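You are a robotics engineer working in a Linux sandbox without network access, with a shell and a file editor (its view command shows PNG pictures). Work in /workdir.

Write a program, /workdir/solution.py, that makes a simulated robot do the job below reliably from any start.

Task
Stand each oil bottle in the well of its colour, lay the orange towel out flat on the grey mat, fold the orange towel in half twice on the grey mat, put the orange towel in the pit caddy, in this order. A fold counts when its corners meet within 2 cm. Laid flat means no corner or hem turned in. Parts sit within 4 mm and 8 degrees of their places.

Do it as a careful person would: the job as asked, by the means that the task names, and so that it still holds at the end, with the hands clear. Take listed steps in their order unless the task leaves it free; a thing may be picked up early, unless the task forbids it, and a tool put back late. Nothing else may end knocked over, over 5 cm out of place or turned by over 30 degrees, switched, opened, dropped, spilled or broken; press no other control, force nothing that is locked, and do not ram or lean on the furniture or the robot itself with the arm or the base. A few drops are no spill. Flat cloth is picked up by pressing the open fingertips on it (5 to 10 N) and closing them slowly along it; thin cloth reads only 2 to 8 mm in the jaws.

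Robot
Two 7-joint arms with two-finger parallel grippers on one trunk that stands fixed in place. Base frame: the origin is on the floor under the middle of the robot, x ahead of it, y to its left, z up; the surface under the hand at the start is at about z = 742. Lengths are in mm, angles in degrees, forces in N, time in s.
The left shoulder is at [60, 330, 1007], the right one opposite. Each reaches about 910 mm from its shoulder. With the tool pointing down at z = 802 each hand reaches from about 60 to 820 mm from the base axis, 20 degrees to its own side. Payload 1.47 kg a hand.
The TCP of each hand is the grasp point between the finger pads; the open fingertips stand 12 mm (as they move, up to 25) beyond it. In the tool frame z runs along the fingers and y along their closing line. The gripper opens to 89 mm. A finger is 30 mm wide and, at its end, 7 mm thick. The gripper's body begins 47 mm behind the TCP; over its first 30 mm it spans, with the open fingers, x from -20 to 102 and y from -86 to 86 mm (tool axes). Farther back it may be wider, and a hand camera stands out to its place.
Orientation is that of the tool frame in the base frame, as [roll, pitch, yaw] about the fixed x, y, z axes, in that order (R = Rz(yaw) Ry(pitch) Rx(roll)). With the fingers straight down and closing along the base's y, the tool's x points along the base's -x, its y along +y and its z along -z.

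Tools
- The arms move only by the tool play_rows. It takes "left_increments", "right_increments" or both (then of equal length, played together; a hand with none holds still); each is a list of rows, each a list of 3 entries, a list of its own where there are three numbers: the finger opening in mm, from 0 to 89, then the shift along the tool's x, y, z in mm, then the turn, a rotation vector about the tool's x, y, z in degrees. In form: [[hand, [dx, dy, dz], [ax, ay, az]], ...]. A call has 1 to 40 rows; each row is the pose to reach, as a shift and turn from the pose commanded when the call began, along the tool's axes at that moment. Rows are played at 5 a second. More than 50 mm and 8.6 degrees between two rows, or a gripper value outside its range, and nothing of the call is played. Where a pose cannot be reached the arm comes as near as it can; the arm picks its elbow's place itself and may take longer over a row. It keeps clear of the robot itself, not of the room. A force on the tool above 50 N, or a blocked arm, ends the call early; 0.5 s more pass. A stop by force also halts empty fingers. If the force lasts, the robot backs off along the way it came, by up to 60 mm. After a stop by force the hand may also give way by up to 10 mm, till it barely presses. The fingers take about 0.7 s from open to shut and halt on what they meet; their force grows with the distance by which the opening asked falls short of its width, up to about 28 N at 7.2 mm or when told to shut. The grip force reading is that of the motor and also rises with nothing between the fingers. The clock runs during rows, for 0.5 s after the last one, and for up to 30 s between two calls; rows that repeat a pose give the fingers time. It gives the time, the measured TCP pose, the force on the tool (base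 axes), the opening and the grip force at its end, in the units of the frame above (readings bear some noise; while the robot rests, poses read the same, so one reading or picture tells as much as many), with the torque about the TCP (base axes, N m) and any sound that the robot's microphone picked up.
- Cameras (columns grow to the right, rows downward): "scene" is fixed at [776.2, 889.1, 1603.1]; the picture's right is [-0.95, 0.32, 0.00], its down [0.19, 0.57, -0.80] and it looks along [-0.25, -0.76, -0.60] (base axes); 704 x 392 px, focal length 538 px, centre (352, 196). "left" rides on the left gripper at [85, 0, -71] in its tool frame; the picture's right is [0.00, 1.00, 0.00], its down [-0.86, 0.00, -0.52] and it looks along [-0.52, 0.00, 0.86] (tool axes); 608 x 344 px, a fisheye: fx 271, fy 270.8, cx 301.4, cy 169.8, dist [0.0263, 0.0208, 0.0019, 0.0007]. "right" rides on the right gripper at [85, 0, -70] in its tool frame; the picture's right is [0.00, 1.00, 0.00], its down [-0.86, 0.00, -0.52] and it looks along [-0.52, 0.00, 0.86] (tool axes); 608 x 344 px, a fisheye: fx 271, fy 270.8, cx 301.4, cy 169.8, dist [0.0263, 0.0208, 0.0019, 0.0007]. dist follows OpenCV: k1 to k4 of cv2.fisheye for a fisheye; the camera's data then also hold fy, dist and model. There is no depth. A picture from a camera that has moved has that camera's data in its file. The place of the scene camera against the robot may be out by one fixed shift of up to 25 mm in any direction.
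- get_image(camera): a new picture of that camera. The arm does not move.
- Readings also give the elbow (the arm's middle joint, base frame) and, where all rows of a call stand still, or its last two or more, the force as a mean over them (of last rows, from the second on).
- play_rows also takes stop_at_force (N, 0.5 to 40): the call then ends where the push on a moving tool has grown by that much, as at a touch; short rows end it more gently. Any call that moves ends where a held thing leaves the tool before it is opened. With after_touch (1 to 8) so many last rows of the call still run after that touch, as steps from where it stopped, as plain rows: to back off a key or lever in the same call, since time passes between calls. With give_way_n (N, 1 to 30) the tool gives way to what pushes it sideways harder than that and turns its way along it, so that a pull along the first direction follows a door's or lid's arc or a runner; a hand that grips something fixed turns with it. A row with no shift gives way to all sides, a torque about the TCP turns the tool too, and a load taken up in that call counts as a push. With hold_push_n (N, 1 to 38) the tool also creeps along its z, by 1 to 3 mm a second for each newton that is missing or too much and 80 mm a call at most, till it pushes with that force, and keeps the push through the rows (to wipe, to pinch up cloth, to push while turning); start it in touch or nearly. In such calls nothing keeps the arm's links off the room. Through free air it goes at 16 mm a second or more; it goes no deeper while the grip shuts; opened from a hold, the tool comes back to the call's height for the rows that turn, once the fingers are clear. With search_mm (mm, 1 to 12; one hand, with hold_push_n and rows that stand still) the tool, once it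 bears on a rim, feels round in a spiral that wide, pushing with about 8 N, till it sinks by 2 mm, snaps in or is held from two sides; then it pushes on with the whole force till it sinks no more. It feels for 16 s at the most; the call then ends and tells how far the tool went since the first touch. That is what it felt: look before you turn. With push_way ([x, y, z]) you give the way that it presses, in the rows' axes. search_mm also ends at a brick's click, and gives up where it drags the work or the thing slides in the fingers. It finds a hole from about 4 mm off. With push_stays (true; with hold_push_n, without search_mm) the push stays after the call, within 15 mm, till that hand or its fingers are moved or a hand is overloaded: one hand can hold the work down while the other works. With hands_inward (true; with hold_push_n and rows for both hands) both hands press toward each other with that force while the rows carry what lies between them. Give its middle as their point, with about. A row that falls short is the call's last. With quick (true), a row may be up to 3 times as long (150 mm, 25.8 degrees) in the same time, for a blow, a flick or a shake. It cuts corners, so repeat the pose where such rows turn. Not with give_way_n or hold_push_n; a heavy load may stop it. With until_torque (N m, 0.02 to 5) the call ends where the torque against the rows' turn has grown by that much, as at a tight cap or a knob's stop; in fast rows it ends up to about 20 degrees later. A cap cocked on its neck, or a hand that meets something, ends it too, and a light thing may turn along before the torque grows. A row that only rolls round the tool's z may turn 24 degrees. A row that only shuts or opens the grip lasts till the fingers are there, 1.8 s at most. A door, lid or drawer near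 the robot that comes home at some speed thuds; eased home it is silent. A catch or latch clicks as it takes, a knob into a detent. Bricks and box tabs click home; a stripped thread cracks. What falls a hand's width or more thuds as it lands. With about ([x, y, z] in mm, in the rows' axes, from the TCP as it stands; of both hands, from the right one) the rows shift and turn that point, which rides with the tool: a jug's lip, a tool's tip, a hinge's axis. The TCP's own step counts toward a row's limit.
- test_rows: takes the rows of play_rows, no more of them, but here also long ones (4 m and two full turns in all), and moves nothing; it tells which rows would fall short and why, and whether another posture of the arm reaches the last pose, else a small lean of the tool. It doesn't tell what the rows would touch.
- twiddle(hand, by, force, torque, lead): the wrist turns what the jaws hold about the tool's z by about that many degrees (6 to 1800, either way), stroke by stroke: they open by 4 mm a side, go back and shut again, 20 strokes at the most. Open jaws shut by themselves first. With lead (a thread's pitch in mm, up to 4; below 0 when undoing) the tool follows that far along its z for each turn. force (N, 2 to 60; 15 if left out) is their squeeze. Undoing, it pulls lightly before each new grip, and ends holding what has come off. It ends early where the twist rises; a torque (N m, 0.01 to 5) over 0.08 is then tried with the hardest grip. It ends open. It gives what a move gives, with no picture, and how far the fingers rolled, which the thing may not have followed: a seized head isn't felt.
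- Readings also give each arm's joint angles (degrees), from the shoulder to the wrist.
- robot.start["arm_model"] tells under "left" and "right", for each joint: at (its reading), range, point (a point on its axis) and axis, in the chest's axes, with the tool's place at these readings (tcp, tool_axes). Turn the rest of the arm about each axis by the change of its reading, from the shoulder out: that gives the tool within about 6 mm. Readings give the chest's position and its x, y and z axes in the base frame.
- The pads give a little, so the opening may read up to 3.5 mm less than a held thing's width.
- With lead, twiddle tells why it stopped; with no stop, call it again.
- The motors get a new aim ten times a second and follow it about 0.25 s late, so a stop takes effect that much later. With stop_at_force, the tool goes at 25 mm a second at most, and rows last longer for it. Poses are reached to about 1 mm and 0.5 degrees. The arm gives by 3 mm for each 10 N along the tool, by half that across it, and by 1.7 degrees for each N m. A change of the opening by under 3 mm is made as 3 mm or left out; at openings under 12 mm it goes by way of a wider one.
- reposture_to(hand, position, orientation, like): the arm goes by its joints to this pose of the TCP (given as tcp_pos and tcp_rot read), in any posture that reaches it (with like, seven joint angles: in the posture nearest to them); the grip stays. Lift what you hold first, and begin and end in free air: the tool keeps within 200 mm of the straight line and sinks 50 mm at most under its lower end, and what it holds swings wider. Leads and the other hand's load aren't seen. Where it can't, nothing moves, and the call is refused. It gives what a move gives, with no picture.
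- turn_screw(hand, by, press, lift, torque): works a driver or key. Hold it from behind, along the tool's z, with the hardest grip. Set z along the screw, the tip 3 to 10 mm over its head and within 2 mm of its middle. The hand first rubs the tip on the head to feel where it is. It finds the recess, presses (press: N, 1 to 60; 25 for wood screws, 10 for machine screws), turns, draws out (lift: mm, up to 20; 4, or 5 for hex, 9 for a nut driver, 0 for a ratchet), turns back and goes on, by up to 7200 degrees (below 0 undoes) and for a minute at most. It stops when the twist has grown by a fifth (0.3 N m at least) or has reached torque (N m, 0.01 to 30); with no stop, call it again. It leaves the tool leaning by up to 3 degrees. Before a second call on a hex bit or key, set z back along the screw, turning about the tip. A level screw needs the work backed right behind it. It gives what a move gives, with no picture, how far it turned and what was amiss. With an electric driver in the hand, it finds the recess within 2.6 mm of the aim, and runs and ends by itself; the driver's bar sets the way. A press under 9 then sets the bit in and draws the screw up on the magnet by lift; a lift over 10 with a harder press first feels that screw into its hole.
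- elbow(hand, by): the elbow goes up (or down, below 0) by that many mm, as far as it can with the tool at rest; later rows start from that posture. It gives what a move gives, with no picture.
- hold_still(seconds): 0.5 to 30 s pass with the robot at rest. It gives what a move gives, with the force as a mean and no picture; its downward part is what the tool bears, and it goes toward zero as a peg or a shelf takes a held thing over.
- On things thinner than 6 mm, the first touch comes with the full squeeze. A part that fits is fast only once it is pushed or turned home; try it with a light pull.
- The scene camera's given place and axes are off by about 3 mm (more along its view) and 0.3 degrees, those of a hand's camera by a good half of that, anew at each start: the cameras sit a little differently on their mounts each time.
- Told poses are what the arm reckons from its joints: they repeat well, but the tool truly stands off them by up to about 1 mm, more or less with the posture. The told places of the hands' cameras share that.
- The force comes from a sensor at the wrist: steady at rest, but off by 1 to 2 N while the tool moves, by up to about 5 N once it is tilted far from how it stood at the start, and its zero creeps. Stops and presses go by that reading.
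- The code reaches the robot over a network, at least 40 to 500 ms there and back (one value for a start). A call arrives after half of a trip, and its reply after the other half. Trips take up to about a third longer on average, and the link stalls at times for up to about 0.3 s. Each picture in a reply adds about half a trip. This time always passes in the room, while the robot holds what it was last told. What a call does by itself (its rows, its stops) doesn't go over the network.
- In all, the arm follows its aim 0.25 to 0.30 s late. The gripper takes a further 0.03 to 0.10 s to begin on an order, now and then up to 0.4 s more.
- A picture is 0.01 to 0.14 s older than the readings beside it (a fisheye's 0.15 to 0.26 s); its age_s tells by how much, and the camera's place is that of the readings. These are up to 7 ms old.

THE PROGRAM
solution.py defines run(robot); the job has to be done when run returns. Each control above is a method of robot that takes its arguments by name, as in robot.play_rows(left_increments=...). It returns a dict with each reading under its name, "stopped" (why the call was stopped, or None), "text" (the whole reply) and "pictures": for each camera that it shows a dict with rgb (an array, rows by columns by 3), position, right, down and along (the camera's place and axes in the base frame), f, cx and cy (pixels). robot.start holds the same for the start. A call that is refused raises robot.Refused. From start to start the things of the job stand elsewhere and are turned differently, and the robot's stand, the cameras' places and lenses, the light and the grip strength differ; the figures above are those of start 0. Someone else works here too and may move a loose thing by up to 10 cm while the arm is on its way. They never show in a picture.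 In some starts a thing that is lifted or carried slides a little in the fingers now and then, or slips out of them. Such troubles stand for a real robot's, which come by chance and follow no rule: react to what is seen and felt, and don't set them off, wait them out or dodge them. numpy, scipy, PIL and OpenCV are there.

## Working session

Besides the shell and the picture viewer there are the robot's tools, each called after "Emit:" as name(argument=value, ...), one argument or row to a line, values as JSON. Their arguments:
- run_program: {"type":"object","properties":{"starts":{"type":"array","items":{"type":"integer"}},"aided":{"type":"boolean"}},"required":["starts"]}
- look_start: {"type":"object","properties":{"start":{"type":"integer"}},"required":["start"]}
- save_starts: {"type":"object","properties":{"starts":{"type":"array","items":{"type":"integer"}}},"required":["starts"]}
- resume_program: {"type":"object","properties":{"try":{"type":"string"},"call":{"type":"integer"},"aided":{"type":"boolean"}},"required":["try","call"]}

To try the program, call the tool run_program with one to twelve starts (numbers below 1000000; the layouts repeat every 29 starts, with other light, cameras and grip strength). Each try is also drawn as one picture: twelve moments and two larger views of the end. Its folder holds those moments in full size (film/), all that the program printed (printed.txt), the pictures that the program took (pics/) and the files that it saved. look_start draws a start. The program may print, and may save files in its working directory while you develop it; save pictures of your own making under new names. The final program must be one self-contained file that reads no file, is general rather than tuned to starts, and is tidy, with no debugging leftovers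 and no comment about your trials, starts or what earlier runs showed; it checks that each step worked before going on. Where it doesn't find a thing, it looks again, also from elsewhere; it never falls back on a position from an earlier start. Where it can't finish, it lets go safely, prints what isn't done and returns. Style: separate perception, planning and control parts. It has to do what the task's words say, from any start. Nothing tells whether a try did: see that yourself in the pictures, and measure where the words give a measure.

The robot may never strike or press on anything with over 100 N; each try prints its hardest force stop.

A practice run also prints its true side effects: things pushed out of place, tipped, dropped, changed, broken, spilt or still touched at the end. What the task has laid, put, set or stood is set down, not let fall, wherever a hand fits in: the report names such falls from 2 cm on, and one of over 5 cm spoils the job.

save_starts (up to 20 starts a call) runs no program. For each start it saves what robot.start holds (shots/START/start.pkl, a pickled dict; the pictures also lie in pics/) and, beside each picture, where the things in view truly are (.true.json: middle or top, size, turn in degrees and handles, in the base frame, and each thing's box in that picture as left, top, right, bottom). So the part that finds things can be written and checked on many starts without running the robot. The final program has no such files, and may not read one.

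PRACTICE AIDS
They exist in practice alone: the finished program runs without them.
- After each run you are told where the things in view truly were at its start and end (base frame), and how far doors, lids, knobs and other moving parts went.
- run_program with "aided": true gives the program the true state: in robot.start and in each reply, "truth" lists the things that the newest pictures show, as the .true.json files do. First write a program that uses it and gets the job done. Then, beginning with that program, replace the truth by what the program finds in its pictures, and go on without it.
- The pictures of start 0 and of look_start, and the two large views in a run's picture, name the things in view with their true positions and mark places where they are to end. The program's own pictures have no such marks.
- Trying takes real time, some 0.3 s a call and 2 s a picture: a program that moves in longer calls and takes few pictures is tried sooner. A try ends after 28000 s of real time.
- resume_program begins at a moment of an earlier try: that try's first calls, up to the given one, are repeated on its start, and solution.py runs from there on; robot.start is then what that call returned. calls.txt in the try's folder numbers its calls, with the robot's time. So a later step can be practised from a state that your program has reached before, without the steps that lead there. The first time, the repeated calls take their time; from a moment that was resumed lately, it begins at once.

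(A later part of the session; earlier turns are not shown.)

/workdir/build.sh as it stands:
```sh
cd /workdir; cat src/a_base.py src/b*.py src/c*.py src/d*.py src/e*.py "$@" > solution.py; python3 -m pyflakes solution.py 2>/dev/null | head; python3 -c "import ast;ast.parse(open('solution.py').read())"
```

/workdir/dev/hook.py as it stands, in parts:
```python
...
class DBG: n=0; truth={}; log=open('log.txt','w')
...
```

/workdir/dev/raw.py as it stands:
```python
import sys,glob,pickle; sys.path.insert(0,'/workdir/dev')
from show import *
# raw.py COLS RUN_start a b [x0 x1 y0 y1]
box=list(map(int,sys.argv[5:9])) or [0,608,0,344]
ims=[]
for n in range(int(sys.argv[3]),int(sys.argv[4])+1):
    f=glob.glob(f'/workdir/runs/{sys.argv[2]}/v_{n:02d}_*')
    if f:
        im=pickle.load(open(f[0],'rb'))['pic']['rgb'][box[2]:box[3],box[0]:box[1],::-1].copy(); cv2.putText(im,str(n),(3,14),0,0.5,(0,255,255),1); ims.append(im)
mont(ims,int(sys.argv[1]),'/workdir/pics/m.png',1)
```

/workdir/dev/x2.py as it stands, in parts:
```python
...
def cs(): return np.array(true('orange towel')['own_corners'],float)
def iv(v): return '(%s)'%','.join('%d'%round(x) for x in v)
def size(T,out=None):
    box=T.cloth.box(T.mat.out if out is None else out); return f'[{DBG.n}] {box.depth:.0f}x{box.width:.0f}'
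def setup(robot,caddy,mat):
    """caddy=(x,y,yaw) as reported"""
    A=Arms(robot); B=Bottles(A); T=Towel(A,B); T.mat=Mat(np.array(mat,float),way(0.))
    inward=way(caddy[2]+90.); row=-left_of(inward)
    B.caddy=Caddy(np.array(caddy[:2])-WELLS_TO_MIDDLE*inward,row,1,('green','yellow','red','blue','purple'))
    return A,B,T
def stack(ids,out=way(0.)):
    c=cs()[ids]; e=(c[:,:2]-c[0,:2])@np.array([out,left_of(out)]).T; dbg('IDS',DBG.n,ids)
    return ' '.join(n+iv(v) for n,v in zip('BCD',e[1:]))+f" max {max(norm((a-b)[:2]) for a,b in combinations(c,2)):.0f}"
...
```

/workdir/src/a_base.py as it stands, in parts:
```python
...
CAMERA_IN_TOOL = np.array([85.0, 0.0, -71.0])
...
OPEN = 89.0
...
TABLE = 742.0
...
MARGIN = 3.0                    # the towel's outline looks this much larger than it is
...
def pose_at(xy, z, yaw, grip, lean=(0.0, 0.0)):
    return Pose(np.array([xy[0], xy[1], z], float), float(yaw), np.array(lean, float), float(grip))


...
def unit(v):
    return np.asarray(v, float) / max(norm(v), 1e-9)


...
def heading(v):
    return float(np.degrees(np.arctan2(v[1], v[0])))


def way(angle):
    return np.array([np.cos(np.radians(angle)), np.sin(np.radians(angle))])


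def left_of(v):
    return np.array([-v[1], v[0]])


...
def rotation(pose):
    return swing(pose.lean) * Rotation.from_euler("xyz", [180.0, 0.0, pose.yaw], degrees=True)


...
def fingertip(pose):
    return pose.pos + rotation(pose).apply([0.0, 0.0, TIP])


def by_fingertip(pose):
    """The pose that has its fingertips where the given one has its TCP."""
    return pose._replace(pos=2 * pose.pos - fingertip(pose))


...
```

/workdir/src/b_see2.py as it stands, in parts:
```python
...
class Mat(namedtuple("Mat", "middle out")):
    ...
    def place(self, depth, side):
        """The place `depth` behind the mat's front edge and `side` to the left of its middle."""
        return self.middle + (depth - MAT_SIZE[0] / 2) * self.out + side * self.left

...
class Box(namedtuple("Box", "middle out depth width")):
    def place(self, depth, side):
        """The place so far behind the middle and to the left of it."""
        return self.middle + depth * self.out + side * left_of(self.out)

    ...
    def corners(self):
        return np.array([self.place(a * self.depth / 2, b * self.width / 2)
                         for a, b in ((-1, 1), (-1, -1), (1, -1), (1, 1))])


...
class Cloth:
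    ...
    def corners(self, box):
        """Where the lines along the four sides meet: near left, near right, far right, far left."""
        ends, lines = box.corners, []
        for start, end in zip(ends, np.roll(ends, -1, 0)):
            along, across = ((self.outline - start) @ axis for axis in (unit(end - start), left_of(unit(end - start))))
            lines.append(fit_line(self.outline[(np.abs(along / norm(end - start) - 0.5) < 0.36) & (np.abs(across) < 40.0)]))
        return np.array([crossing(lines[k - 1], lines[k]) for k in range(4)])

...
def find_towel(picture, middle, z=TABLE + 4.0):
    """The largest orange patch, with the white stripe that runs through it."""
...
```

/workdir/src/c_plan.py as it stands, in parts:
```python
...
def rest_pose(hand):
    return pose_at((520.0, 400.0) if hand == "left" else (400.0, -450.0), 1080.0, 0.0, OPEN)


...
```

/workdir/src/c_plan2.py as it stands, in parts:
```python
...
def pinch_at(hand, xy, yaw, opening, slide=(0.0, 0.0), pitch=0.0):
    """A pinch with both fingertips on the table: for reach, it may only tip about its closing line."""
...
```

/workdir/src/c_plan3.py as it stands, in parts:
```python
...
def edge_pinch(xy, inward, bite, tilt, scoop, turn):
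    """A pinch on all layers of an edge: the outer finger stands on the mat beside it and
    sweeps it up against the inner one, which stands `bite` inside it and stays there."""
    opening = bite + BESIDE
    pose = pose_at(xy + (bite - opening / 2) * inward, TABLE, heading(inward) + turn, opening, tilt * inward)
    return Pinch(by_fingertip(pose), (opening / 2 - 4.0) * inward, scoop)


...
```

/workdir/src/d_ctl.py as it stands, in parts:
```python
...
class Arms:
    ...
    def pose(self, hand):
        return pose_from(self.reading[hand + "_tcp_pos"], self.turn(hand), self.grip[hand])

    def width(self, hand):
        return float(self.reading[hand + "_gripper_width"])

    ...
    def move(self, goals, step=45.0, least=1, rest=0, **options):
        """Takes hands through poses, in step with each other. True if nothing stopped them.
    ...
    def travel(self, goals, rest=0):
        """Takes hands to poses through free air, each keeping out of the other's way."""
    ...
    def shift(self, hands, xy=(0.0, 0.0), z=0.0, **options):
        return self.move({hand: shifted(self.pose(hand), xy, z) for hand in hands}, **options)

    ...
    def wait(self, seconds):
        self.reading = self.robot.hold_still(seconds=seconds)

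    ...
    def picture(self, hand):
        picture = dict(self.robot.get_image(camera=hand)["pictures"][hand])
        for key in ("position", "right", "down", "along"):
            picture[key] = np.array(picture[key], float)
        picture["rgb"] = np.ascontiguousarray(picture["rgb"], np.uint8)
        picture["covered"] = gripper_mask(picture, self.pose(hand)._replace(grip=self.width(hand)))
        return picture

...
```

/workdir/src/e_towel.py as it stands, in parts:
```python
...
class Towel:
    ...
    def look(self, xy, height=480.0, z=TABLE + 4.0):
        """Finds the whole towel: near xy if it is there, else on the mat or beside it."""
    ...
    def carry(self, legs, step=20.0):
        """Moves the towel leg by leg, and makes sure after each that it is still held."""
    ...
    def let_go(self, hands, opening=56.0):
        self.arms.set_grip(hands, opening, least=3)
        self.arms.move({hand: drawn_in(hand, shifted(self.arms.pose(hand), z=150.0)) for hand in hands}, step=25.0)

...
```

```bash
cd /workdir; ls -d runs/*start21 runs/*start18 runs/*start26 2>/dev/null; for d in runs/*start21; do echo $d; head -c 1500 $d/printed.txt; grep -v "^   \. " $d/log.txt | cut -c1-220 | head -40; done; grep -h "miss\|foot" runs/056_start1/log.txt | head -20
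```

```text
runs/023_start21
runs/023_start26
runs/026_start26
runs/040_start26
runs/023_start21
   foot [533.1, 98.0] ring [0.3, 0.0] 0.49 0.25
   miss [-0.4, -0.9] (0, 0)
   foot [567.5, 104.7] ring [0.1, -0.1] 0.46 0.27
   miss [0.1, 0.9] (0, 0)
   foot [602.5, 115.3] ring [0.6, -0.4] 0.46 0.27
   miss [-0.8, -0.8] (0, 0)
   foot [636.5, 122.8] ring [0.2, 0.3] 0.53 0.35
   miss [-0.2, 0.5] (0, 0)
   foot [670.4, 131.7] ring [0.1, 0.1] 0.53 0.13
   miss [0.0, -0.1] (0, 0)grep: runs/023_start21/log.txt: No such file or directory
```

```bash
cd /workdir; cat > dev/e62.py <<'E'
def turnover(corner,out,peak,end,tilt=12.,scoop=8.,span=238.,back=85.,bite=40.,low=26.):
    over=left_of(out); start=corner-back*out
    pinch=edge_pinch(start,over,bite,tilt,scoop,-90.); r=span/2-bite+4; t=tilt+scoop
    arc=((-0.85*r,0.55*r,t-8),(-0.5*r,0.95*r,-0.1*peak),(0.,1.1*r+10,-0.5*peak),(0.55*r,0.95*r+18,-0.85*peak),(0.95*r,0.6*r+20,-peak),(r+5,low+22,-(peak+end)/2),(r,low,-end))
    return pinch,[{'right':by_fingertip(pose_at(start+(span/2+a)*over,TABLE+z,pinch.pose.yaw,0.,s*over))} for a,z,s in arc]
def run(robot):
    A,B,T=setup(robot,(574,103,174),(515,-155)); ids=[1,2,3,0]
    T.cloth=find_towel(A.picture('right'),T.mat.place(150,0),TABLE+6)
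    box=T.cloth.box(T.mat.out); near,far=T.cloth.corners(box)[1:3]; out=unit(far-near)
    pinch,legs=turnover(far+MARGIN*left_of(out),out,60.,40.)
    T.pinch({'right':pinch},12.); print('w',A.width('right'))
    cam=pose_at(box.middle+[-40,420],TABLE+170,-90.,OPEN,80*way(-90))
    A.move({'left':cam})
    def snap():
        A.wait(0.5); A.picture('left'); A.picture('right'); c=cs()[ids]; print(iv(fingertip(A.pose('right'))-[*c[0,:2],742]),'C',iv(c[2]-[*c[0,:2],742]),'D',iv(c[3]-[*c[0,:2],742]))
    for i,leg in enumerate(legs):
        T.carry([leg],step=12.)
        if i>=2: snap()
    p=A.pose('right'); R=rotation(p); axis=R.apply([0,0,1.]); up=R.apply([0,1.,0]); up*=np.sign(up[2])
    A.move({'right':p._replace(pos=p.pos+9*up,grip=28.)},least=5); snap()
    p=A.pose('right'); A.move({'right':p._replace(pos=p.pos+[0,45,12])},step=8.); snap()
    A.shift(['right'],(0,20),60.)
    T.look(box.place(0,60),260.,TABLE+12); print(size(T),stack(ids))
    c=cs()[ids[0],:2]
    for d,h,yaw in ((60,110,45.),(70,90,0.),(70,90,90.)):
        p=pose_at(c,TABLE,yaw,OPEN,(31-np.degrees(np.arctan2(d,h)))*way(yaw)); p=p._replace(pos=np.array([*(c+d*way(yaw)),TABLE+15+h])-rotation(p).apply(CAMERA_IN_TOOL))
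        A.travel({'left':rest_pose('left')}); A.look('right',p)
E
sh build.sh dev/x2.py dev/e62.py dev/hook.py
```

```text
(no output)
```

Emit:
resume_program(
  try="056_start4",
  call=197,
  aided=true,
)

```text
start 4: the program ran to its end; ended at 429 s after 50 calls; force stops 0; side effects: none; picture: runs/062_start4/film.png
truly, at the start (base frame, mm): pit caddy middle [574.0, 115.0, 761.0], turned 172.0 degrees; green capped oil middle [526.0, 174.0, 792.0], turned 172.0 degrees; yellow capped oil middle [637.0, 159.0, 792.0], turned 172.0 degrees; red capped oil middle [547.0, 121.0, 793.0], turned 172.0 degrees; blue capped oil middle [582.0, 166.0, 792.0], turned 172.0 degrees; purple capped oil middle [602.0, 113.0, 793.0], turned 172.0 degrees; orange towel middle [284.0, 255.0, 756.0], its own corners [[301.0, 251.0, 743.0], [369.0, 316.0, 743.0], [320.0, 332.0, 784.0], [330.0, 103.0, 764.0]], 29% lying open; grey mat top [515.0, -155.0, 741.0], turned 90.0 degrees; pit caddy top [572.0, 95.0, 745.0], turned -8.0 degrees
truly, at the end (base frame, mm): pit caddy middle [574.0, 115.0, 761.0], turned 172.0 degrees; green capped oil middle [661.0, 218.0, 792.0], turned 172.0 degrees; yellow capped oil middle [626.0, 223.0, 792.0], turned 172.0 degrees; red capped oil middle [591.0, 228.0, 792.0], turned 172.0 degrees; blue capped oil middle [556.0, 233.0, 792.0], turned 172.0 degrees; purple capped oil middle [521.0, 238.0, 792.0], turned 172.0 degrees; orange towel middle [415.0, -173.0, 755.0], its own corners [[494.0, -126.0, 763.0], [496.0, -105.0, 744.0], [490.0, -93.0, 749.0], [507.0, -118.0, 762.0]], 28% lying open; grey mat top [515.0, -155.0, 741.0], turned 90.0 degrees; pit caddy top [572.0, 95.0, 745.0], turned -8.0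 degrees; red tape gun middle [674.0, 402.0, 769.0], turned 10.0 degrees; folded club t-shirt middle [405.0, -501.0, 750.0], turned -91.0 degrees; folded club t-shirt middle [395.0, -505.0, 771.0], turned -89.0 degrees; teal club t-shirt middle [686.0, -501.0, 766.0], its own corners (two of the hem, then the upper outer ends) [[694.0, -483.0, 741.0], [635.0, -517.0, 741.0], [599.0, -539.0, 745.0], [759.0, -435.0, 741.0]], the middle of its top edge [571.0, -501.0, 741.0], 24% lying open
truly, parts that move: brown spares carton back bottom flap turns from 90 (shut) to 0 (open) degrees: 0 at the start, 0 to 0 on the way, 0 at the end; brown spares carton right wall turns from 90 (shut) to 0 (open) degrees: 2 at the start, 2 to 2 on the way, 2 at the end; brown spares carton back wall turns from 90 (shut) to 0 (open) degrees: 178 at the start, 178 to 178 on the way, 178 at the end; brown spares carton right top flap turns from 90 (shut) to 0 (open) degrees: -0 at the start, -0 to -0 on the way, -0 at the end
w 7.6
(-62,-133,102) C (10,-122,126) D (-9,-152,124)
(-62,-88,97) C (-4,-44,92) D (-6,-97,119)
(-62,-54,70) C (-1,-14,58) D (-5,-60,91)
(-61,-46,48) C (8,-14,49) D (-6,-56,70)
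(-62,-50,26) C (4,-16,36) D (-8,-65,48)
(-61,-57,32) C (6,-15,30) D (-2,-49,51)
(-62,-12,44) C (11,-13,20) D (-2,-21,21)
[16] 198x148 B(-6,12) C(11,-13) D(-2,-21) max 33
```

```bash
cd /workdir; python dev/raw.py 4 062_start4 2 19
```

```text
(no output)
```

View /workdir/pics/m.png

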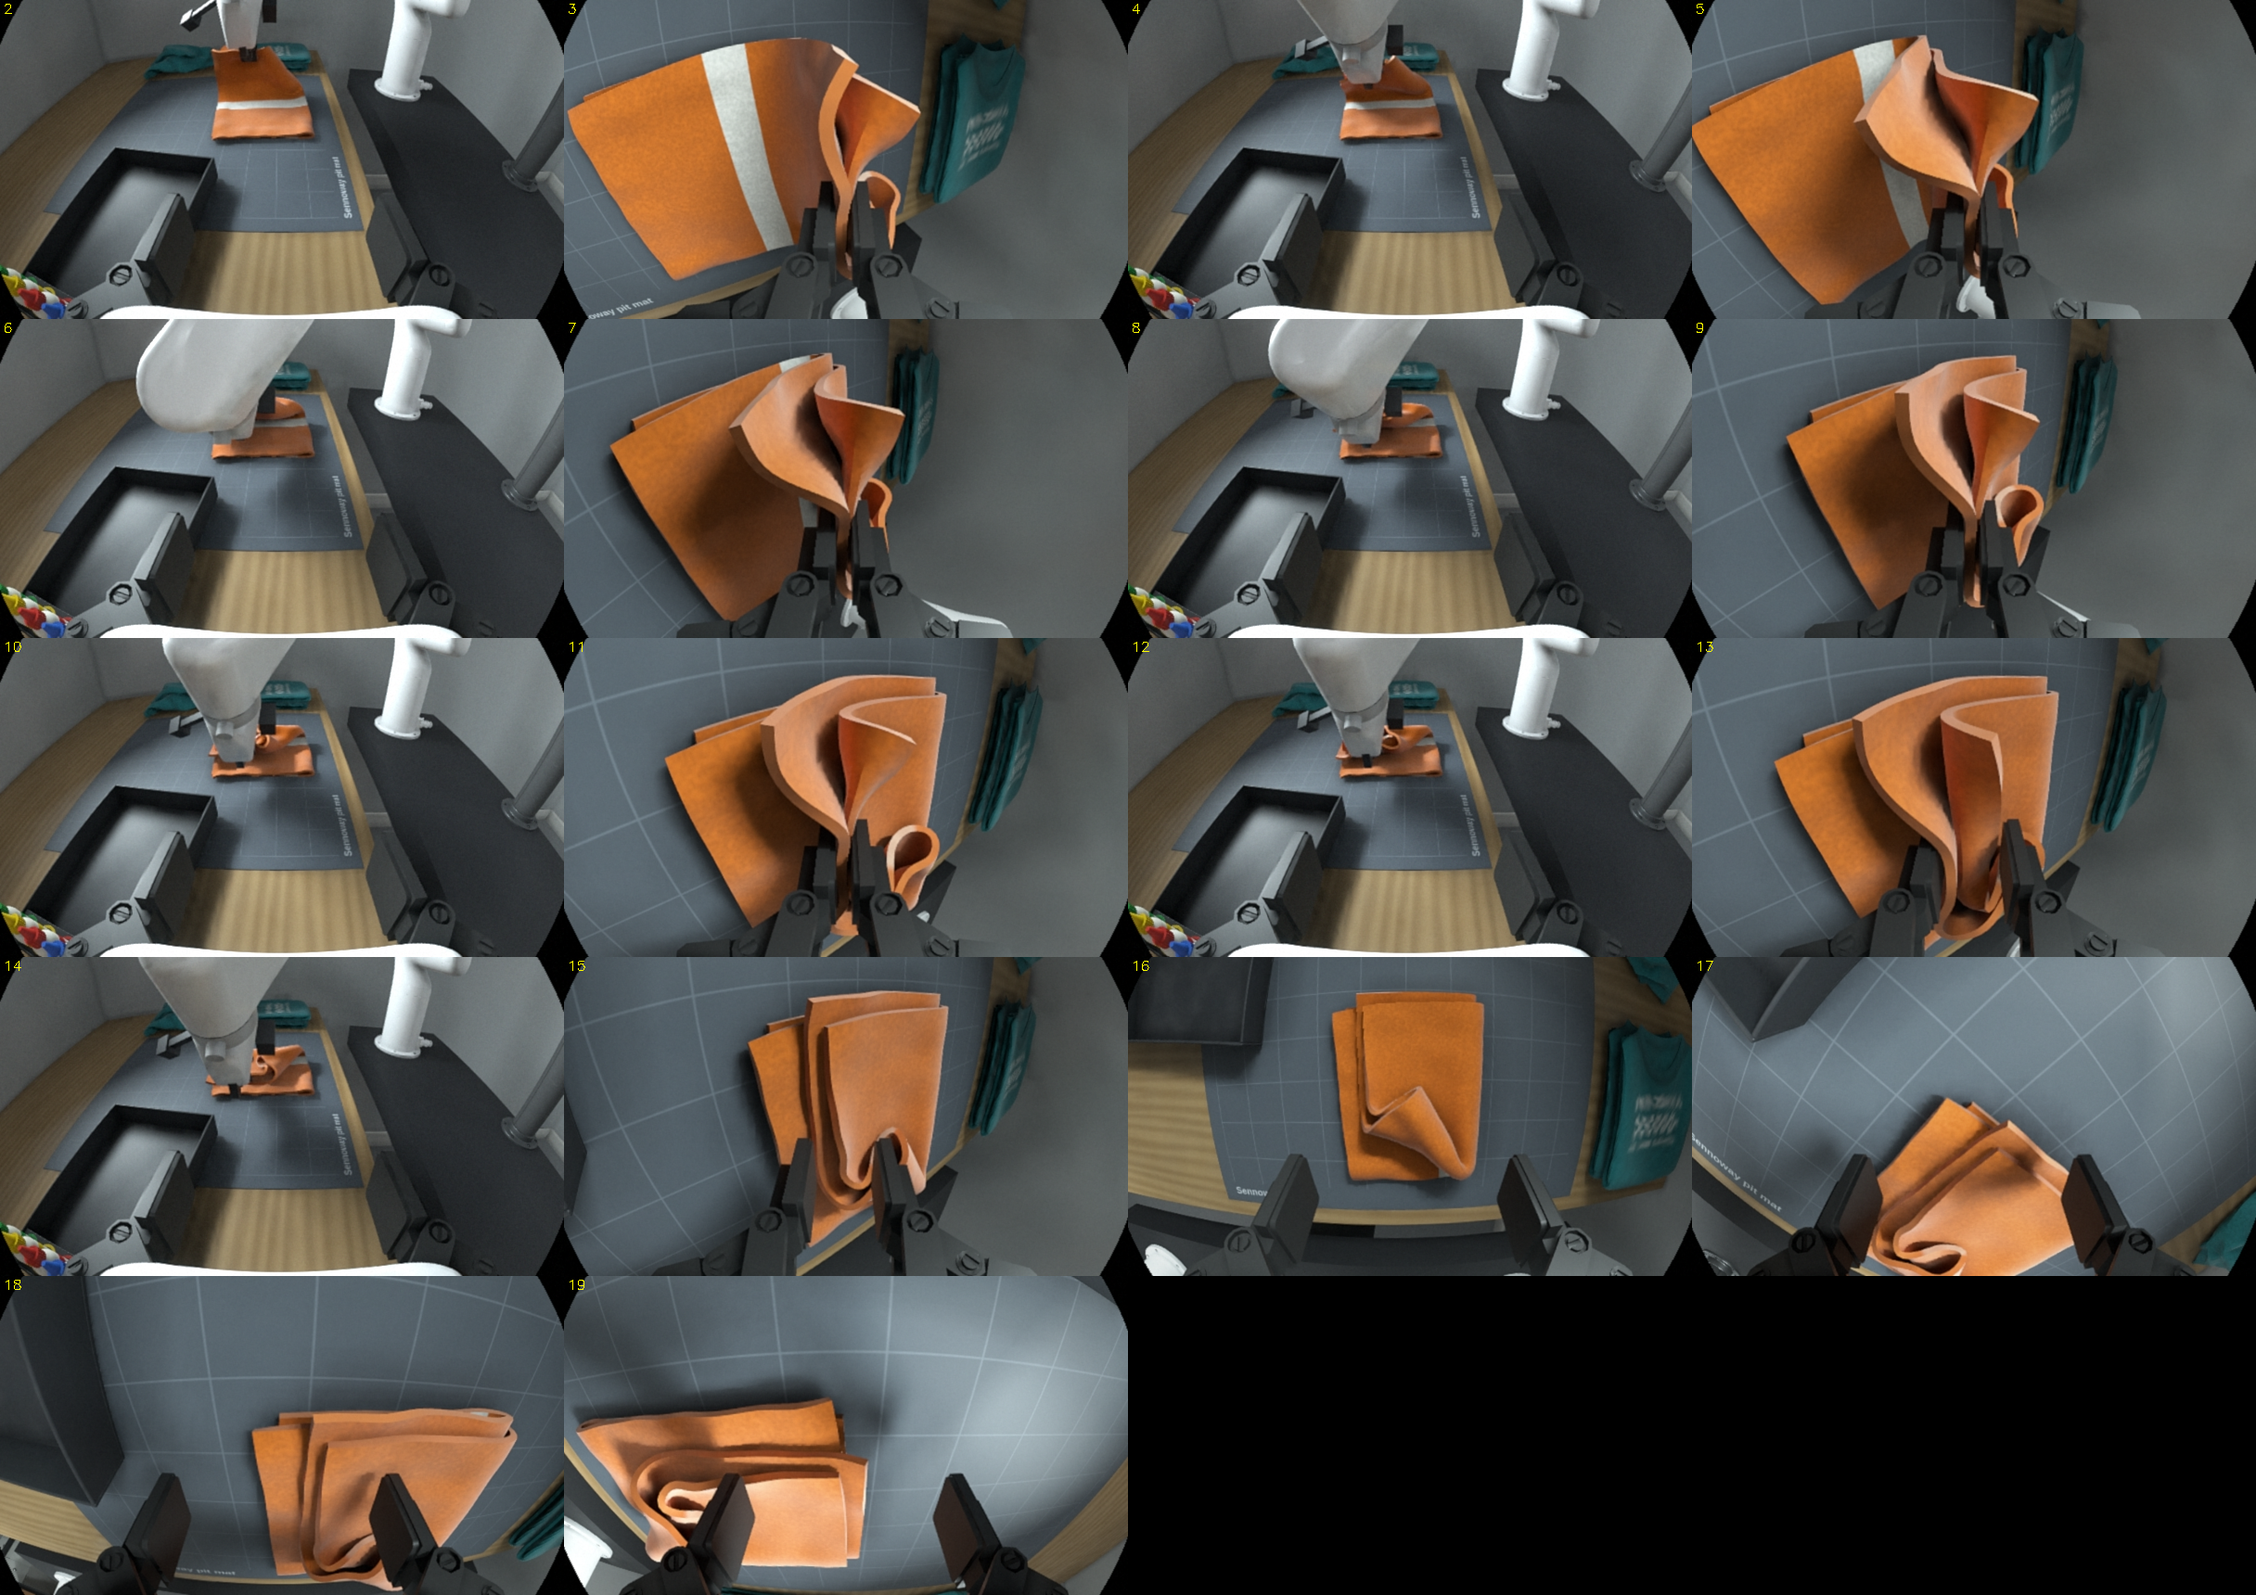

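```bash
cd /workdir; cat > dev/e63.py <<'E'
def run(robot):
    A,B,T=setup(robot,(574,103,174),(515,-155)); ids=[1,2,3,0]
    T.cloth=find_towel(A.picture('right'),T.mat.place(150,0),TABLE+6)
    box=T.cloth.box(T.mat.out); near,far=T.cloth.corners(box)[1:3]; out=unit(far-near); over=left_of(out)
    xy=box.middle+10*out
    pinch=pinch_at('right',xy,heading(out),60.)
    T.pinch({'right':pinch},12.); print('w',A.width('right'))
    cam=pose_at(box.middle+[-40,380],TABLE+130,-90.,OPEN,85*way(-90))
    A.move({'left':cam})
    def snap():
        A.wait(0.5); A.picture('left'); A.picture('right'); c=cs()[ids]; o=[*xy,742]; print(iv(fingertip(A.pose('right'))-o),*[n+iv(v-o) for n,v in zip('ABCD',c)])
    def at(y,z,lean=0.): return {'right':by_fingertip(pose_at(xy+y*over,TABLE+z,heading(out),0.,lean*over))}
    snap()
    for leg in (at(0,70),at(0,160),at(110,150),at(85,105),at(40,55),at(0,25),at(-8,14)):
        T.carry([leg],step=12.); snap()
    T.let_go(['right'],34.)
    T.look(box.place(0,60),260.,TABLE+12); print(size(T),stack(ids))
E
sh build.sh dev/x2.py dev/e63.py dev/hook.py
```

```text
(no output)
```

Emit:
resume_program(
  try="056_start4",
  call=197,
  aided=true,
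)

```text
start 4: the program ran to its end; ended at 424 s after 43 calls; force stops 0; side effects: none; picture: runs/063_start4/film.png
truly, at the start (base frame, mm): pit caddy middle [574.0, 115.0, 761.0], turned 172.0 degrees; green capped oil middle [526.0, 174.0, 792.0], turned 172.0 degrees; yellow capped oil middle [637.0, 159.0, 792.0], turned 172.0 degrees; red capped oil middle [547.0, 121.0, 793.0], turned 172.0 degrees; blue capped oil middle [582.0, 166.0, 792.0], turned 172.0 degrees; purple capped oil middle [602.0, 113.0, 793.0], turned 172.0 degrees; orange towel middle [284.0, 255.0, 756.0], its own corners [[301.0, 251.0, 743.0], [369.0, 316.0, 743.0], [320.0, 332.0, 784.0], [330.0, 103.0, 764.0]], 29% lying open; grey mat top [515.0, -155.0, 741.0], turned 90.0 degrees; pit caddy top [572.0, 95.0, 745.0], turned -8.0 degrees
truly, at the end (base frame, mm): pit caddy middle [574.0, 115.0, 761.0], turned 172.0 degrees; green capped oil middle [661.0, 218.0, 792.0], turned 172.0 degrees; yellow capped oil middle [626.0, 223.0, 792.0], turned 172.0 degrees; red capped oil middle [591.0, 228.0, 792.0], turned 172.0 degrees; blue capped oil middle [556.0, 233.0, 792.0], turned 172.0 degrees; purple capped oil middle [521.0, 238.0, 792.0], turned 172.0 degrees; orange towel middle [409.0, -191.0, 757.0], its own corners [[492.0, -134.0, 744.0], [498.0, -131.0, 749.0], [503.0, -120.0, 751.0], [498.0, -177.0, 745.0]], 28% lying open; grey mat top [515.0, -155.0, 741.0], turned 90.0 degrees; pit caddy top [572.0, 95.0, 745.0], turned -8.0 degrees; red tape gun middle [674.0, 402.0, 769.0], turned 10.0 degrees; folded club t-shirt middle [395.0, -505.0, 771.0], turned -89.0 degrees; folded club t-shirt middle [405.0, -501.0, 750.0], turned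 -91.0 degrees
truly, parts that move: brown spares carton back bottom flap turns from 90 (shut) to 0 (open) degrees: 0 at the start, 0 to 0 on the way, 0 at the end; brown spares carton right wall turns from 90 (shut) to 0 (open) degrees: 2 at the start, 2 to 2 on the way, 2 at the end; brown spares carton back wall turns from 90 (shut) to 0 (open) degrees: 178 at the start, 178 to 178 on the way, 178 at the end; brown spares carton right top flap turns from 90 (shut) to 0 (open) degrees: -0 at the start, -0 to -0 on the way, -0 at the end
w 9.2
(4,0,6) A(73,109,2) B(66,121,5) C(87,-103,2) D(70,-114,3)
(-4,0,64) A(80,77,2) B(76,90,5) C(86,-66,2) D(71,-82,2)
(0,0,161) A(69,16,42) B(74,33,51) C(73,-17,58) D(68,-10,42)
(1,110,150) A(72,125,32) B(77,141,41) C(75,93,47) D(70,101,31)
(1,85,105) A(72,98,2) B(76,126,4) C(74,48,6) D(69,85,2)
(0,40,55) A(76,86,6) B(75,133,2) C(75,38,4) D(70,81,2)
(0,0,25) A(75,84,10) B(73,111,6) C(75,38,3) D(70,80,2)
(1,-8,16) A(77,83,7) B(79,97,8) C(75,36,3) D(71,80,2)
[18] 204x153 B(5,11) C(0,-46) D(-6,-3) max 57
```

```bash
cd /workdir; cat runs/063_start4/printed.txt; python dev/raw.py 4 063_start4 2 18; python -c "
import cv2; im=cv2.imread('pics/m.png'); cv2.imwrite('pics/m.png',cv2.resize(im,None,fx=0.7,fy=0.7,interpolation=cv2.INTER_AREA))"
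```

```text
w 9.2
(4,0,6) A(73,109,2) B(66,121,5) C(87,-103,2) D(70,-114,3)
(-4,0,64) A(80,77,2) B(76,90,5) C(86,-66,2) D(71,-82,2)
(0,0,161) A(69,16,42) B(74,33,51) C(73,-17,58) D(68,-10,42)
(1,110,150) A(72,125,32) B(77,141,41) C(75,93,47) D(70,101,31)
(1,85,105) A(72,98,2) B(76,126,4) C(74,48,6) D(69,85,2)
(0,40,55) A(76,86,6) B(75,133,2) C(75,38,4) D(70,81,2)
(0,0,25) A(75,84,10) B(73,111,6) C(75,38,3) D(70,80,2)
(1,-8,16) A(77,83,7) B(79,97,8) C(75,36,3) D(71,80,2)
[18] 204x153 B(5,11) C(0,-46) D(-6,-3) max 57
```

View /workdir/pics/m.png

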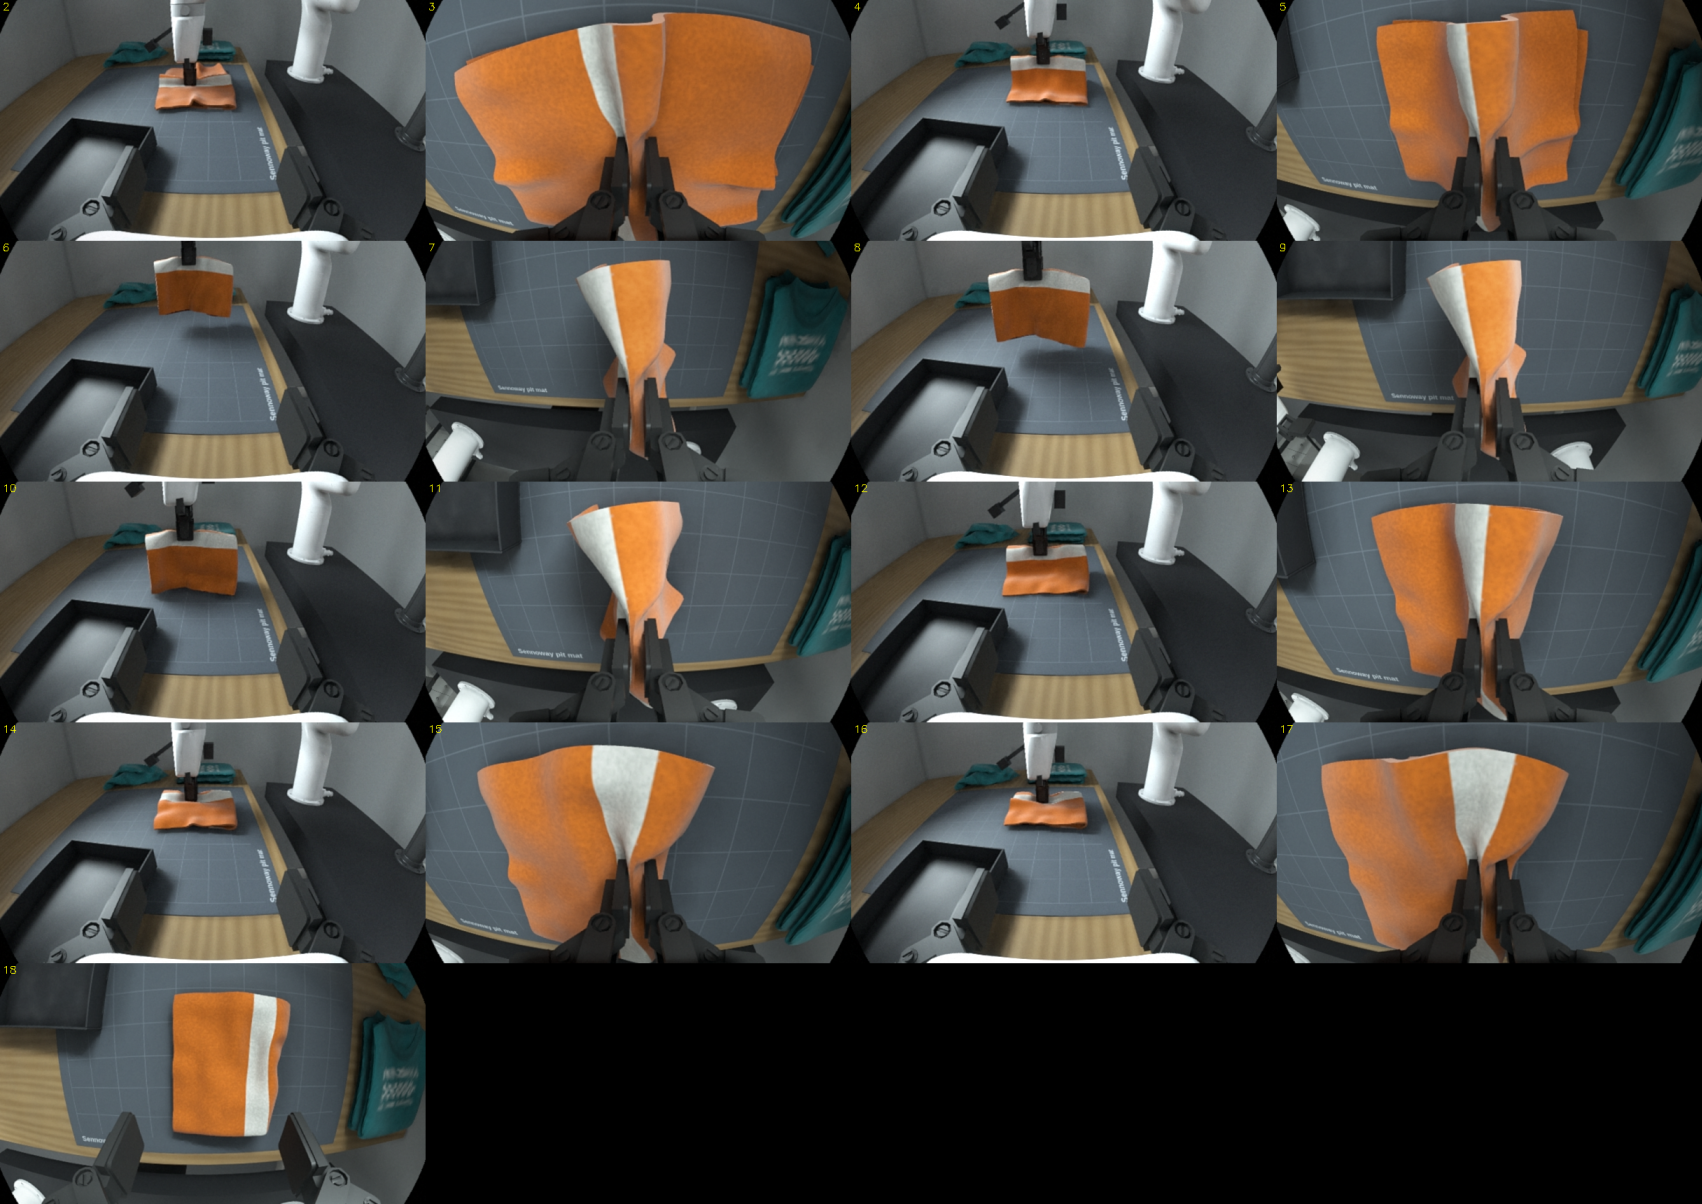

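```bash
cd /workdir; cat > dev/e64.py <<'E'
def run(robot):
    A,B,T=setup(robot,(631,3,-166),(465,-255))
    T.look(T.mat.place(150,40),330.,TABLE+6)
    c=cs(); o=sorted(range(4),key=lambda i:-c[i,1]); a,b=sorted(o[:2],key=lambda i:c[i,2]); d,cc=sorted(o[2:],key=lambda i:c[i,2]); ids=[a,b,cc,d]
    box=T.cloth.box(T.mat.out); out=box.out; over=left_of(out)
    xy=box.middle+10*out
    print(size(T),*[n+iv(v[:2]-xy) for n,v in zip('ABCD',cs()[ids])])
    T.pinch({'right':pinch_at('right',xy,heading(out),60.)},12.); print('w',A.width('right'))
    def snap(t):
        A.wait(0.5); A.picture('right'); c=cs()[ids]; o=fingertip(A.pose('right'))*[1,1,0]+[0,0,742]; print(t,*[n+iv(v-o) for n,v in zip('ABCD',c)])
    def at(y,z,lean=0.): return {'right':by_fingertip(pose_at(xy+y*over,TABLE+z,heading(out),0.,lean*over))}
    T.carry([at(0,70),at(0,160)],step=12.); snap('hang')
    for lean,end,drag in ((0,0,80),(50,50,80),(50,50,30),(50,0,80),(30,30,80),(65,45,50),(50,50,80)):
        y0=-40
        T.carry([at(y0+90+drag,160,lean)]); snap('  hang')
        T.carry([at(y0+90+drag,125,lean),at(y0+90+0.4*drag,98,lean),at(y0+70,75,lean),at(y0+25,45,(lean+end)/2),at(y0,28 if end else 14,end)],step=12.); snap((lean,end,drag))
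        if DBG.n>15: break
        T.carry([at(y0+30,90,lean/2),at(y0+90,160,0)],step=15.)
    p=A.pose('right'); R=rotation(p); up=R.apply([0,1.,0]); up*=np.sign(up[2])
    A.move({'right':p._replace(pos=p.pos+12*up,grip=34.)},least=5); snap('open')
    A.shift(['right'],-40*over,15.,step=8.); A.shift(['right'],z=80.)
    T.look(box.place(0,30),260.,TABLE+12); print(size(T),stack(ids))
E
sh build.sh dev/x2.py dev/e64.py dev/hook.py
```

```text
(no output)
```

Emit:
resume_program(
  try="056_start1",
  call=175,
  aided=true,
)

```text
start 1: the program ran to its end; ended at 478 s after 108 calls; force stops 0; side effects: none; picture: runs/064_start1/film.png
truly, at the start (base frame, mm): pit caddy middle [631.0, 4.0, 761.0], turned -166.0 degrees; green capped oil middle [564.0, 41.0, 793.0], turned -166.0 degrees; yellow capped oil middle [673.0, 68.0, 792.0], turned -166.0 degrees; red capped oil middle [603.0, -1.0, 793.0], turned -166.0 degrees; blue capped oil middle [618.0, 55.0, 792.0], turned -166.0 degrees; purple capped oil middle [658.0, 13.0, 793.0], turned -166.0 degrees; orange towel middle [323.0, 154.0, 762.0], its own corners [[334.0, 143.0, 743.0], [412.0, 199.0, 751.0], [356.0, 238.0, 776.0], [361.0, 19.0, 743.0]], 25% lying open; grey mat top [465.0, -255.0, 741.0], turned 90.0 degrees; pit caddy top [636.0, -16.0, 745.0], turned 14.0 degrees; red tape gun middle [624.0, 302.0, 769.0], turned 10.0 degrees; brown spares carton right bottom flap middle [499.0, 465.0, 744.0], turned to -0.0 degrees (shut 90.0, open 0.0); brown spares carton back bottom flap middle [495.0, 495.0, 751.0], turned to 0.0 degrees (shut 90.0, open 0.0); brown spares carton right wall middle [582.0, 465.0, 744.0], turned to 2.0 degrees (shut 90.0, open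 0.0); brown spares carton back wall middle [582.0, 495.0, 751.0], turned to 178.0 degrees (shut 90.0, open 0.0)
truly, at the end (base frame, mm): pit caddy middle [631.0, 4.0, 761.0], turned -166.0 degrees; green capped oil middle [672.0, 132.0, 792.0], turned -157.0 degrees; yellow capped oil middle [638.0, 123.0, 792.0], turned -166.0 degrees; red capped oil middle [603.0, 115.0, 792.0], turned -174.0 degrees; blue capped oil middle [569.0, 107.0, 792.0], turned -166.0 degrees; purple capped oil middle [535.0, 98.0, 792.0], turned -166.0 degrees; orange towel middle [357.0, -195.0, 759.0], its own corners [[387.0, -93.0, 744.0], [385.0, -90.0, 755.0], [462.0, -171.0, 746.0], [419.0, -147.0, 746.0]], 28% lying open; grey mat top [465.0, -255.0, 741.0], turned 90.0 degrees; pit caddy top [636.0, -16.0, 746.0], turned 14.0 degrees; brown spares carton back bottom flap middle [495.0, 495.0, 751.0], turned to 0.0 degrees (shut 90.0, open 0.0); red tape gun middle [624.0, 302.0, 769.0], turned 10.0 degrees; brown spares carton back wall middle [582.0, 495.0, 751.0], turned to 178.0 degrees (shut 90.0, open 0.0); brown spares carton back top flap middle [668.0, 495.0, 751.0], turned to 0.0 degrees (shut 90.0, open 0.0); brown spares carton front bottom flap middle [495.0, 635.0, 742.0], turned to 0.0 degrees (shut 90.0, open 0.0); brown spares carton left bottom flap middle [499.0, 665.0, 748.0], turned to 0.0 degrees (shut 90.0, open 0.0); brown spares carton left wall middle [582.0, 665.0, 748.0], turned to 2.0 degrees (shut 90.0, open 0.0)
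truly, parts that move: brown spares carton right bottom flap turns from 90 (shut) to 0 (open) degrees: -0 at the start, -0 to -0 on the way, -0 at the end; brown spares carton back bottom flap turns from 90 (shut) to 0 (open) degrees: 0 at the start, 0 to 0 on the way, 0 at the end; brown spares carton right wall turns from 90 (shut) to 0 (open) degrees: 2 at the start, 2 to 2 on the way, 2 at the end; brown spares carton back wall turns from 90 (shut) to 0 (open) degrees: 178 at the start, 178 to 178 on the way, 178 at the end; brown spares carton back top flap turns from 90 (shut) to 0 (open) degrees: 0 at the start, 0 to 0 on the way, 0 at the end; brown spares carton front bottom flap turns from 90 (shut) to 0 (open) degrees: 0 at the start, 0 to 0 on the way, 0 at the end; brown spares carton left bottom flap turns from 90 (shut) to 0 (open) degrees: 0 at the start, 0 to 0 on the way, 0 at the end; brown spares carton left wall turns from 90 (shut) to 0 (open) degrees: 2 at the start, 2 to 2 on the way, 2 at the end
[2] 197x264 A(73,125) B(84,127) C(85,-130) D(73,-130)
w 11.5
hang A(55,7,35) B(76,34,61) C(66,-22,40) D(57,-19,36)
  hang A(55,5,34) B(76,34,60) C(66,-21,39) D(56,-18,35)
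(0, 0, 80) A(58,121,17) B(82,106,13) C(70,97,2) D(63,109,3)
  hang A(39,20,31) B(69,5,63) C(37,-8,25) D(33,1,28)
(50, 50, 80) A(62,124,19) B(93,87,11) C(59,99,3) D(64,115,2)
  hang A(29,26,27) B(77,20,68) C(33,-5,27) D(21,8,24)
(50, 50, 30) A(47,133,12) B(92,84,2) C(48,85,2) D(46,126,2)
  hang A(14,33,19) B(69,8,64) C(33,-6,30) D(1,11,19)
(50, 0, 80) A(33,139,10) B(87,83,2) C(55,91,3) D(35,131,2)
  hang A(13,16,7) B(78,9,65) C(37,-22,31) D(-1,-6,7)
(30, 30, 80) A(27,146,8) B(85,86,3) C(56,98,4) D(27,139,2)
  hang A(0,39,9) B(75,15,66) C(26,-4,26) D(-17,18,6)
(65, 45, 50) A(27,158,23) B(92,81,2) C(51,99,3) D(6,147,4)
  hang A(19,38,5) B(80,9,66) C(33,-14,30) D(15,32,2)
(50, 50, 80) A(12,168,12) B(91,87,2) C(48,112,4) D(15,165,2)
open A(15,161,13) B(92,80,4) C(49,104,4) D(17,158,2)
[19] 182x200 B(77,-81) C(34,-57) D(2,-3) max 112
```

```bash
cd /workdir; cat > dev/half.py <<'E'
import cv2,sys; f=float(sys.argv[1]); im=cv2.imread('/workdir/pics/m.png'); cv2.imwrite('/workdir/pics/m.png',cv2.resize(im,None,fx=f,fy=f,interpolation=cv2.INTER_AREA))
E
python dev/raw.py 3 064_start1 3 8; python dev/half.py 0.8; grep "^   \." runs/064_start1/log.txt | sed -n 3,14p | cut -c1-200;  grep "^   \." runs/063_start4/log.txt | sed -n 1,8p | cut -c1-200
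```

```text
   . 334.4 repo l0 [519.3, 399.8, 1080.0] F[-0.3, -0.3, 0.4] w88.8/0.0 q[8, -3, -16, 101, 0, 82, -8] e[98, 339, 1302]   
   . 336.0 play l3 [519.8, 399.1, 1079.6] F[-0.3, 0.0, 0.5] w88.8/0.1 q[8, -3, -16, 102, -1, 81, -8] e[96, 339, 1301] r3 [386.5, -203.3, 1025.3] F[0.0, 0.0, -0.3] w88.3/0.0 q[40, -33, -12, 139, -16, 6
   . 337.1 repo r0 [386.9, -203.7, 1024.8] F[-0.3, 0.2, 0.2] w88.3/0.0 q[25, -33, 1, 140, -8, 64, 29] e[-44, -375, 1282]   
   . 338.3 repo l0 [519.8, 399.4, 1079.7] F[0.0, -0.1, 0.4] w88.8/0.1 q[8, -3, -16, 102, -1, 81, -8] e[96, 339, 1301]   
   . 339.8 play l3 [519.9, 399.4, 1079.6] F[-0.1, -0.1, 0.3] w88.8/0.0 q[8, -3, -16, 102, -1, 81, -8] e[96, 339, 1301] r3 [370.3, -218.0, 916.5] F[0.1, 0.4, 0.1] w60.4/0.2 q[25, -24, -5, 149, -2, 55, 
   . 340.9 repo l0 [519.8, 399.3, 1079.7] F[-0.2, -0.2, 0.4] w88.8/0.0 q[8, -3, -16, 102, -1, 81, -8] e[96, 339, 1301]   
   . 342.3 play r3 [370.5, -218.4, 826.5] F[0.4, -0.4, 0.0] w60.4/0.1 q[25, -12, -5, 156, -2, 36, 21] e[52, -339, 1304]   
   . 345.7 play r15 [370.6, -217.6, 770.7] F[-0.1, 0.0, 1.9] w60.4/0.2 q[25, -1, -5, 158, 0, 24, 20] e[104, -313, 1301] {'stop_at_force': 2.5} stopped in row 14 (right hand): the force on the tool cha
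   . 347.9 play r5 [372.6, -216.8, 768.1] F[-0.4, 0.0, 9.5] w61.2/2.2 q[25, 0, -5, 157, 0, 23, 20] e[109, -313, 1299] {'hold_push_n': 12.0}  
   . 351.1 play r9 [374.1, -216.5, 774.9] F[0.3, 0.2, 13.1] w11.5/25.5 q[25, -2, -5, 157, 0, 24, 20] e[101, -315, 1301] {'hold_push_n': 12.0}  
   . 352.9 play r6 [366.7, -219.5, 830.4] F[-0.1, 0.1, -0.3] w10.0/21.3 q[24, -13, -4, 156, -2, 38, 21] e[46, -340, 1304]   
   . 355.3 play r9 [370.2, -217.3, 927.4] F[0.2, 0.3, -0.7] w10.0/21.2 q[23, -25, -3, 148, -2, 57, 22] e[-8, -363, 1295]   
   . 374.1 play l3 [519.4, 399.8, 1080.8] F[0.2, 0.0, -0.5] w88.8/0.1 q[12, -3, -20, 101, -1, 81, -8] e[96, 340, 1301] r3 [421.7, -227.2, 916.3] F[0.0, 0.1, 0.1] w60.0/0.1 q[15, -14, 0, 141, 0, 54, 16
   . 375.4 repo l0 [519.2, 400.3, 1080.4] F[0.3, -0.6, -0.1] w88.8/0.1 q[-6, -3, -3, 101, 0, 81, -9] e[98, 335, 1302]   
   . 376.6 play r3 [422.7, -226.8, 827.0] F[0.2, 0.1, -0.4] w60.0/0.1 q[15, -3, 1, 147, 0, 37, 16] e[94, -319, 1303]   
   . 379.9 play r15 [423.9, -226.4, 770.9] F[0.0, -0.1, 1.8] w60.0/0.2 q[15, 6, 1, 148, 0, 26, 16] e[140, -307, 1292] {'stop_at_force': 2.5} stopped in row 14 (right hand): the force on the tool chang
   . 381.6 play r5 [423.9, -226.1, 768.4] F[-2.7, -0.2, 12.1] w61.2/2.8 q[15, 7, 1, 148, 0, 25, 16] e[142, -306, 1292] {'hold_push_n': 12.0}  
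   . 385.1 play r9 [426.5, -226.8, 772.7] F[0.0, -2.6, 12.5] w9.2/27.7 q[15, 6, 1, 148, 0, 25, 16] e[140, -308, 1292] {'hold_push_n': 12.0}  
   . 390.7 play l25 [373.6, 153.8, 872.1] F[2.7, 2.9, 0.5] w88.8/0.1 q[-1, 16, -12, 148, 78, 91, -165] e[191, 341, 1273]   
   . 391.8 hold {'seconds': 0.5}  
```

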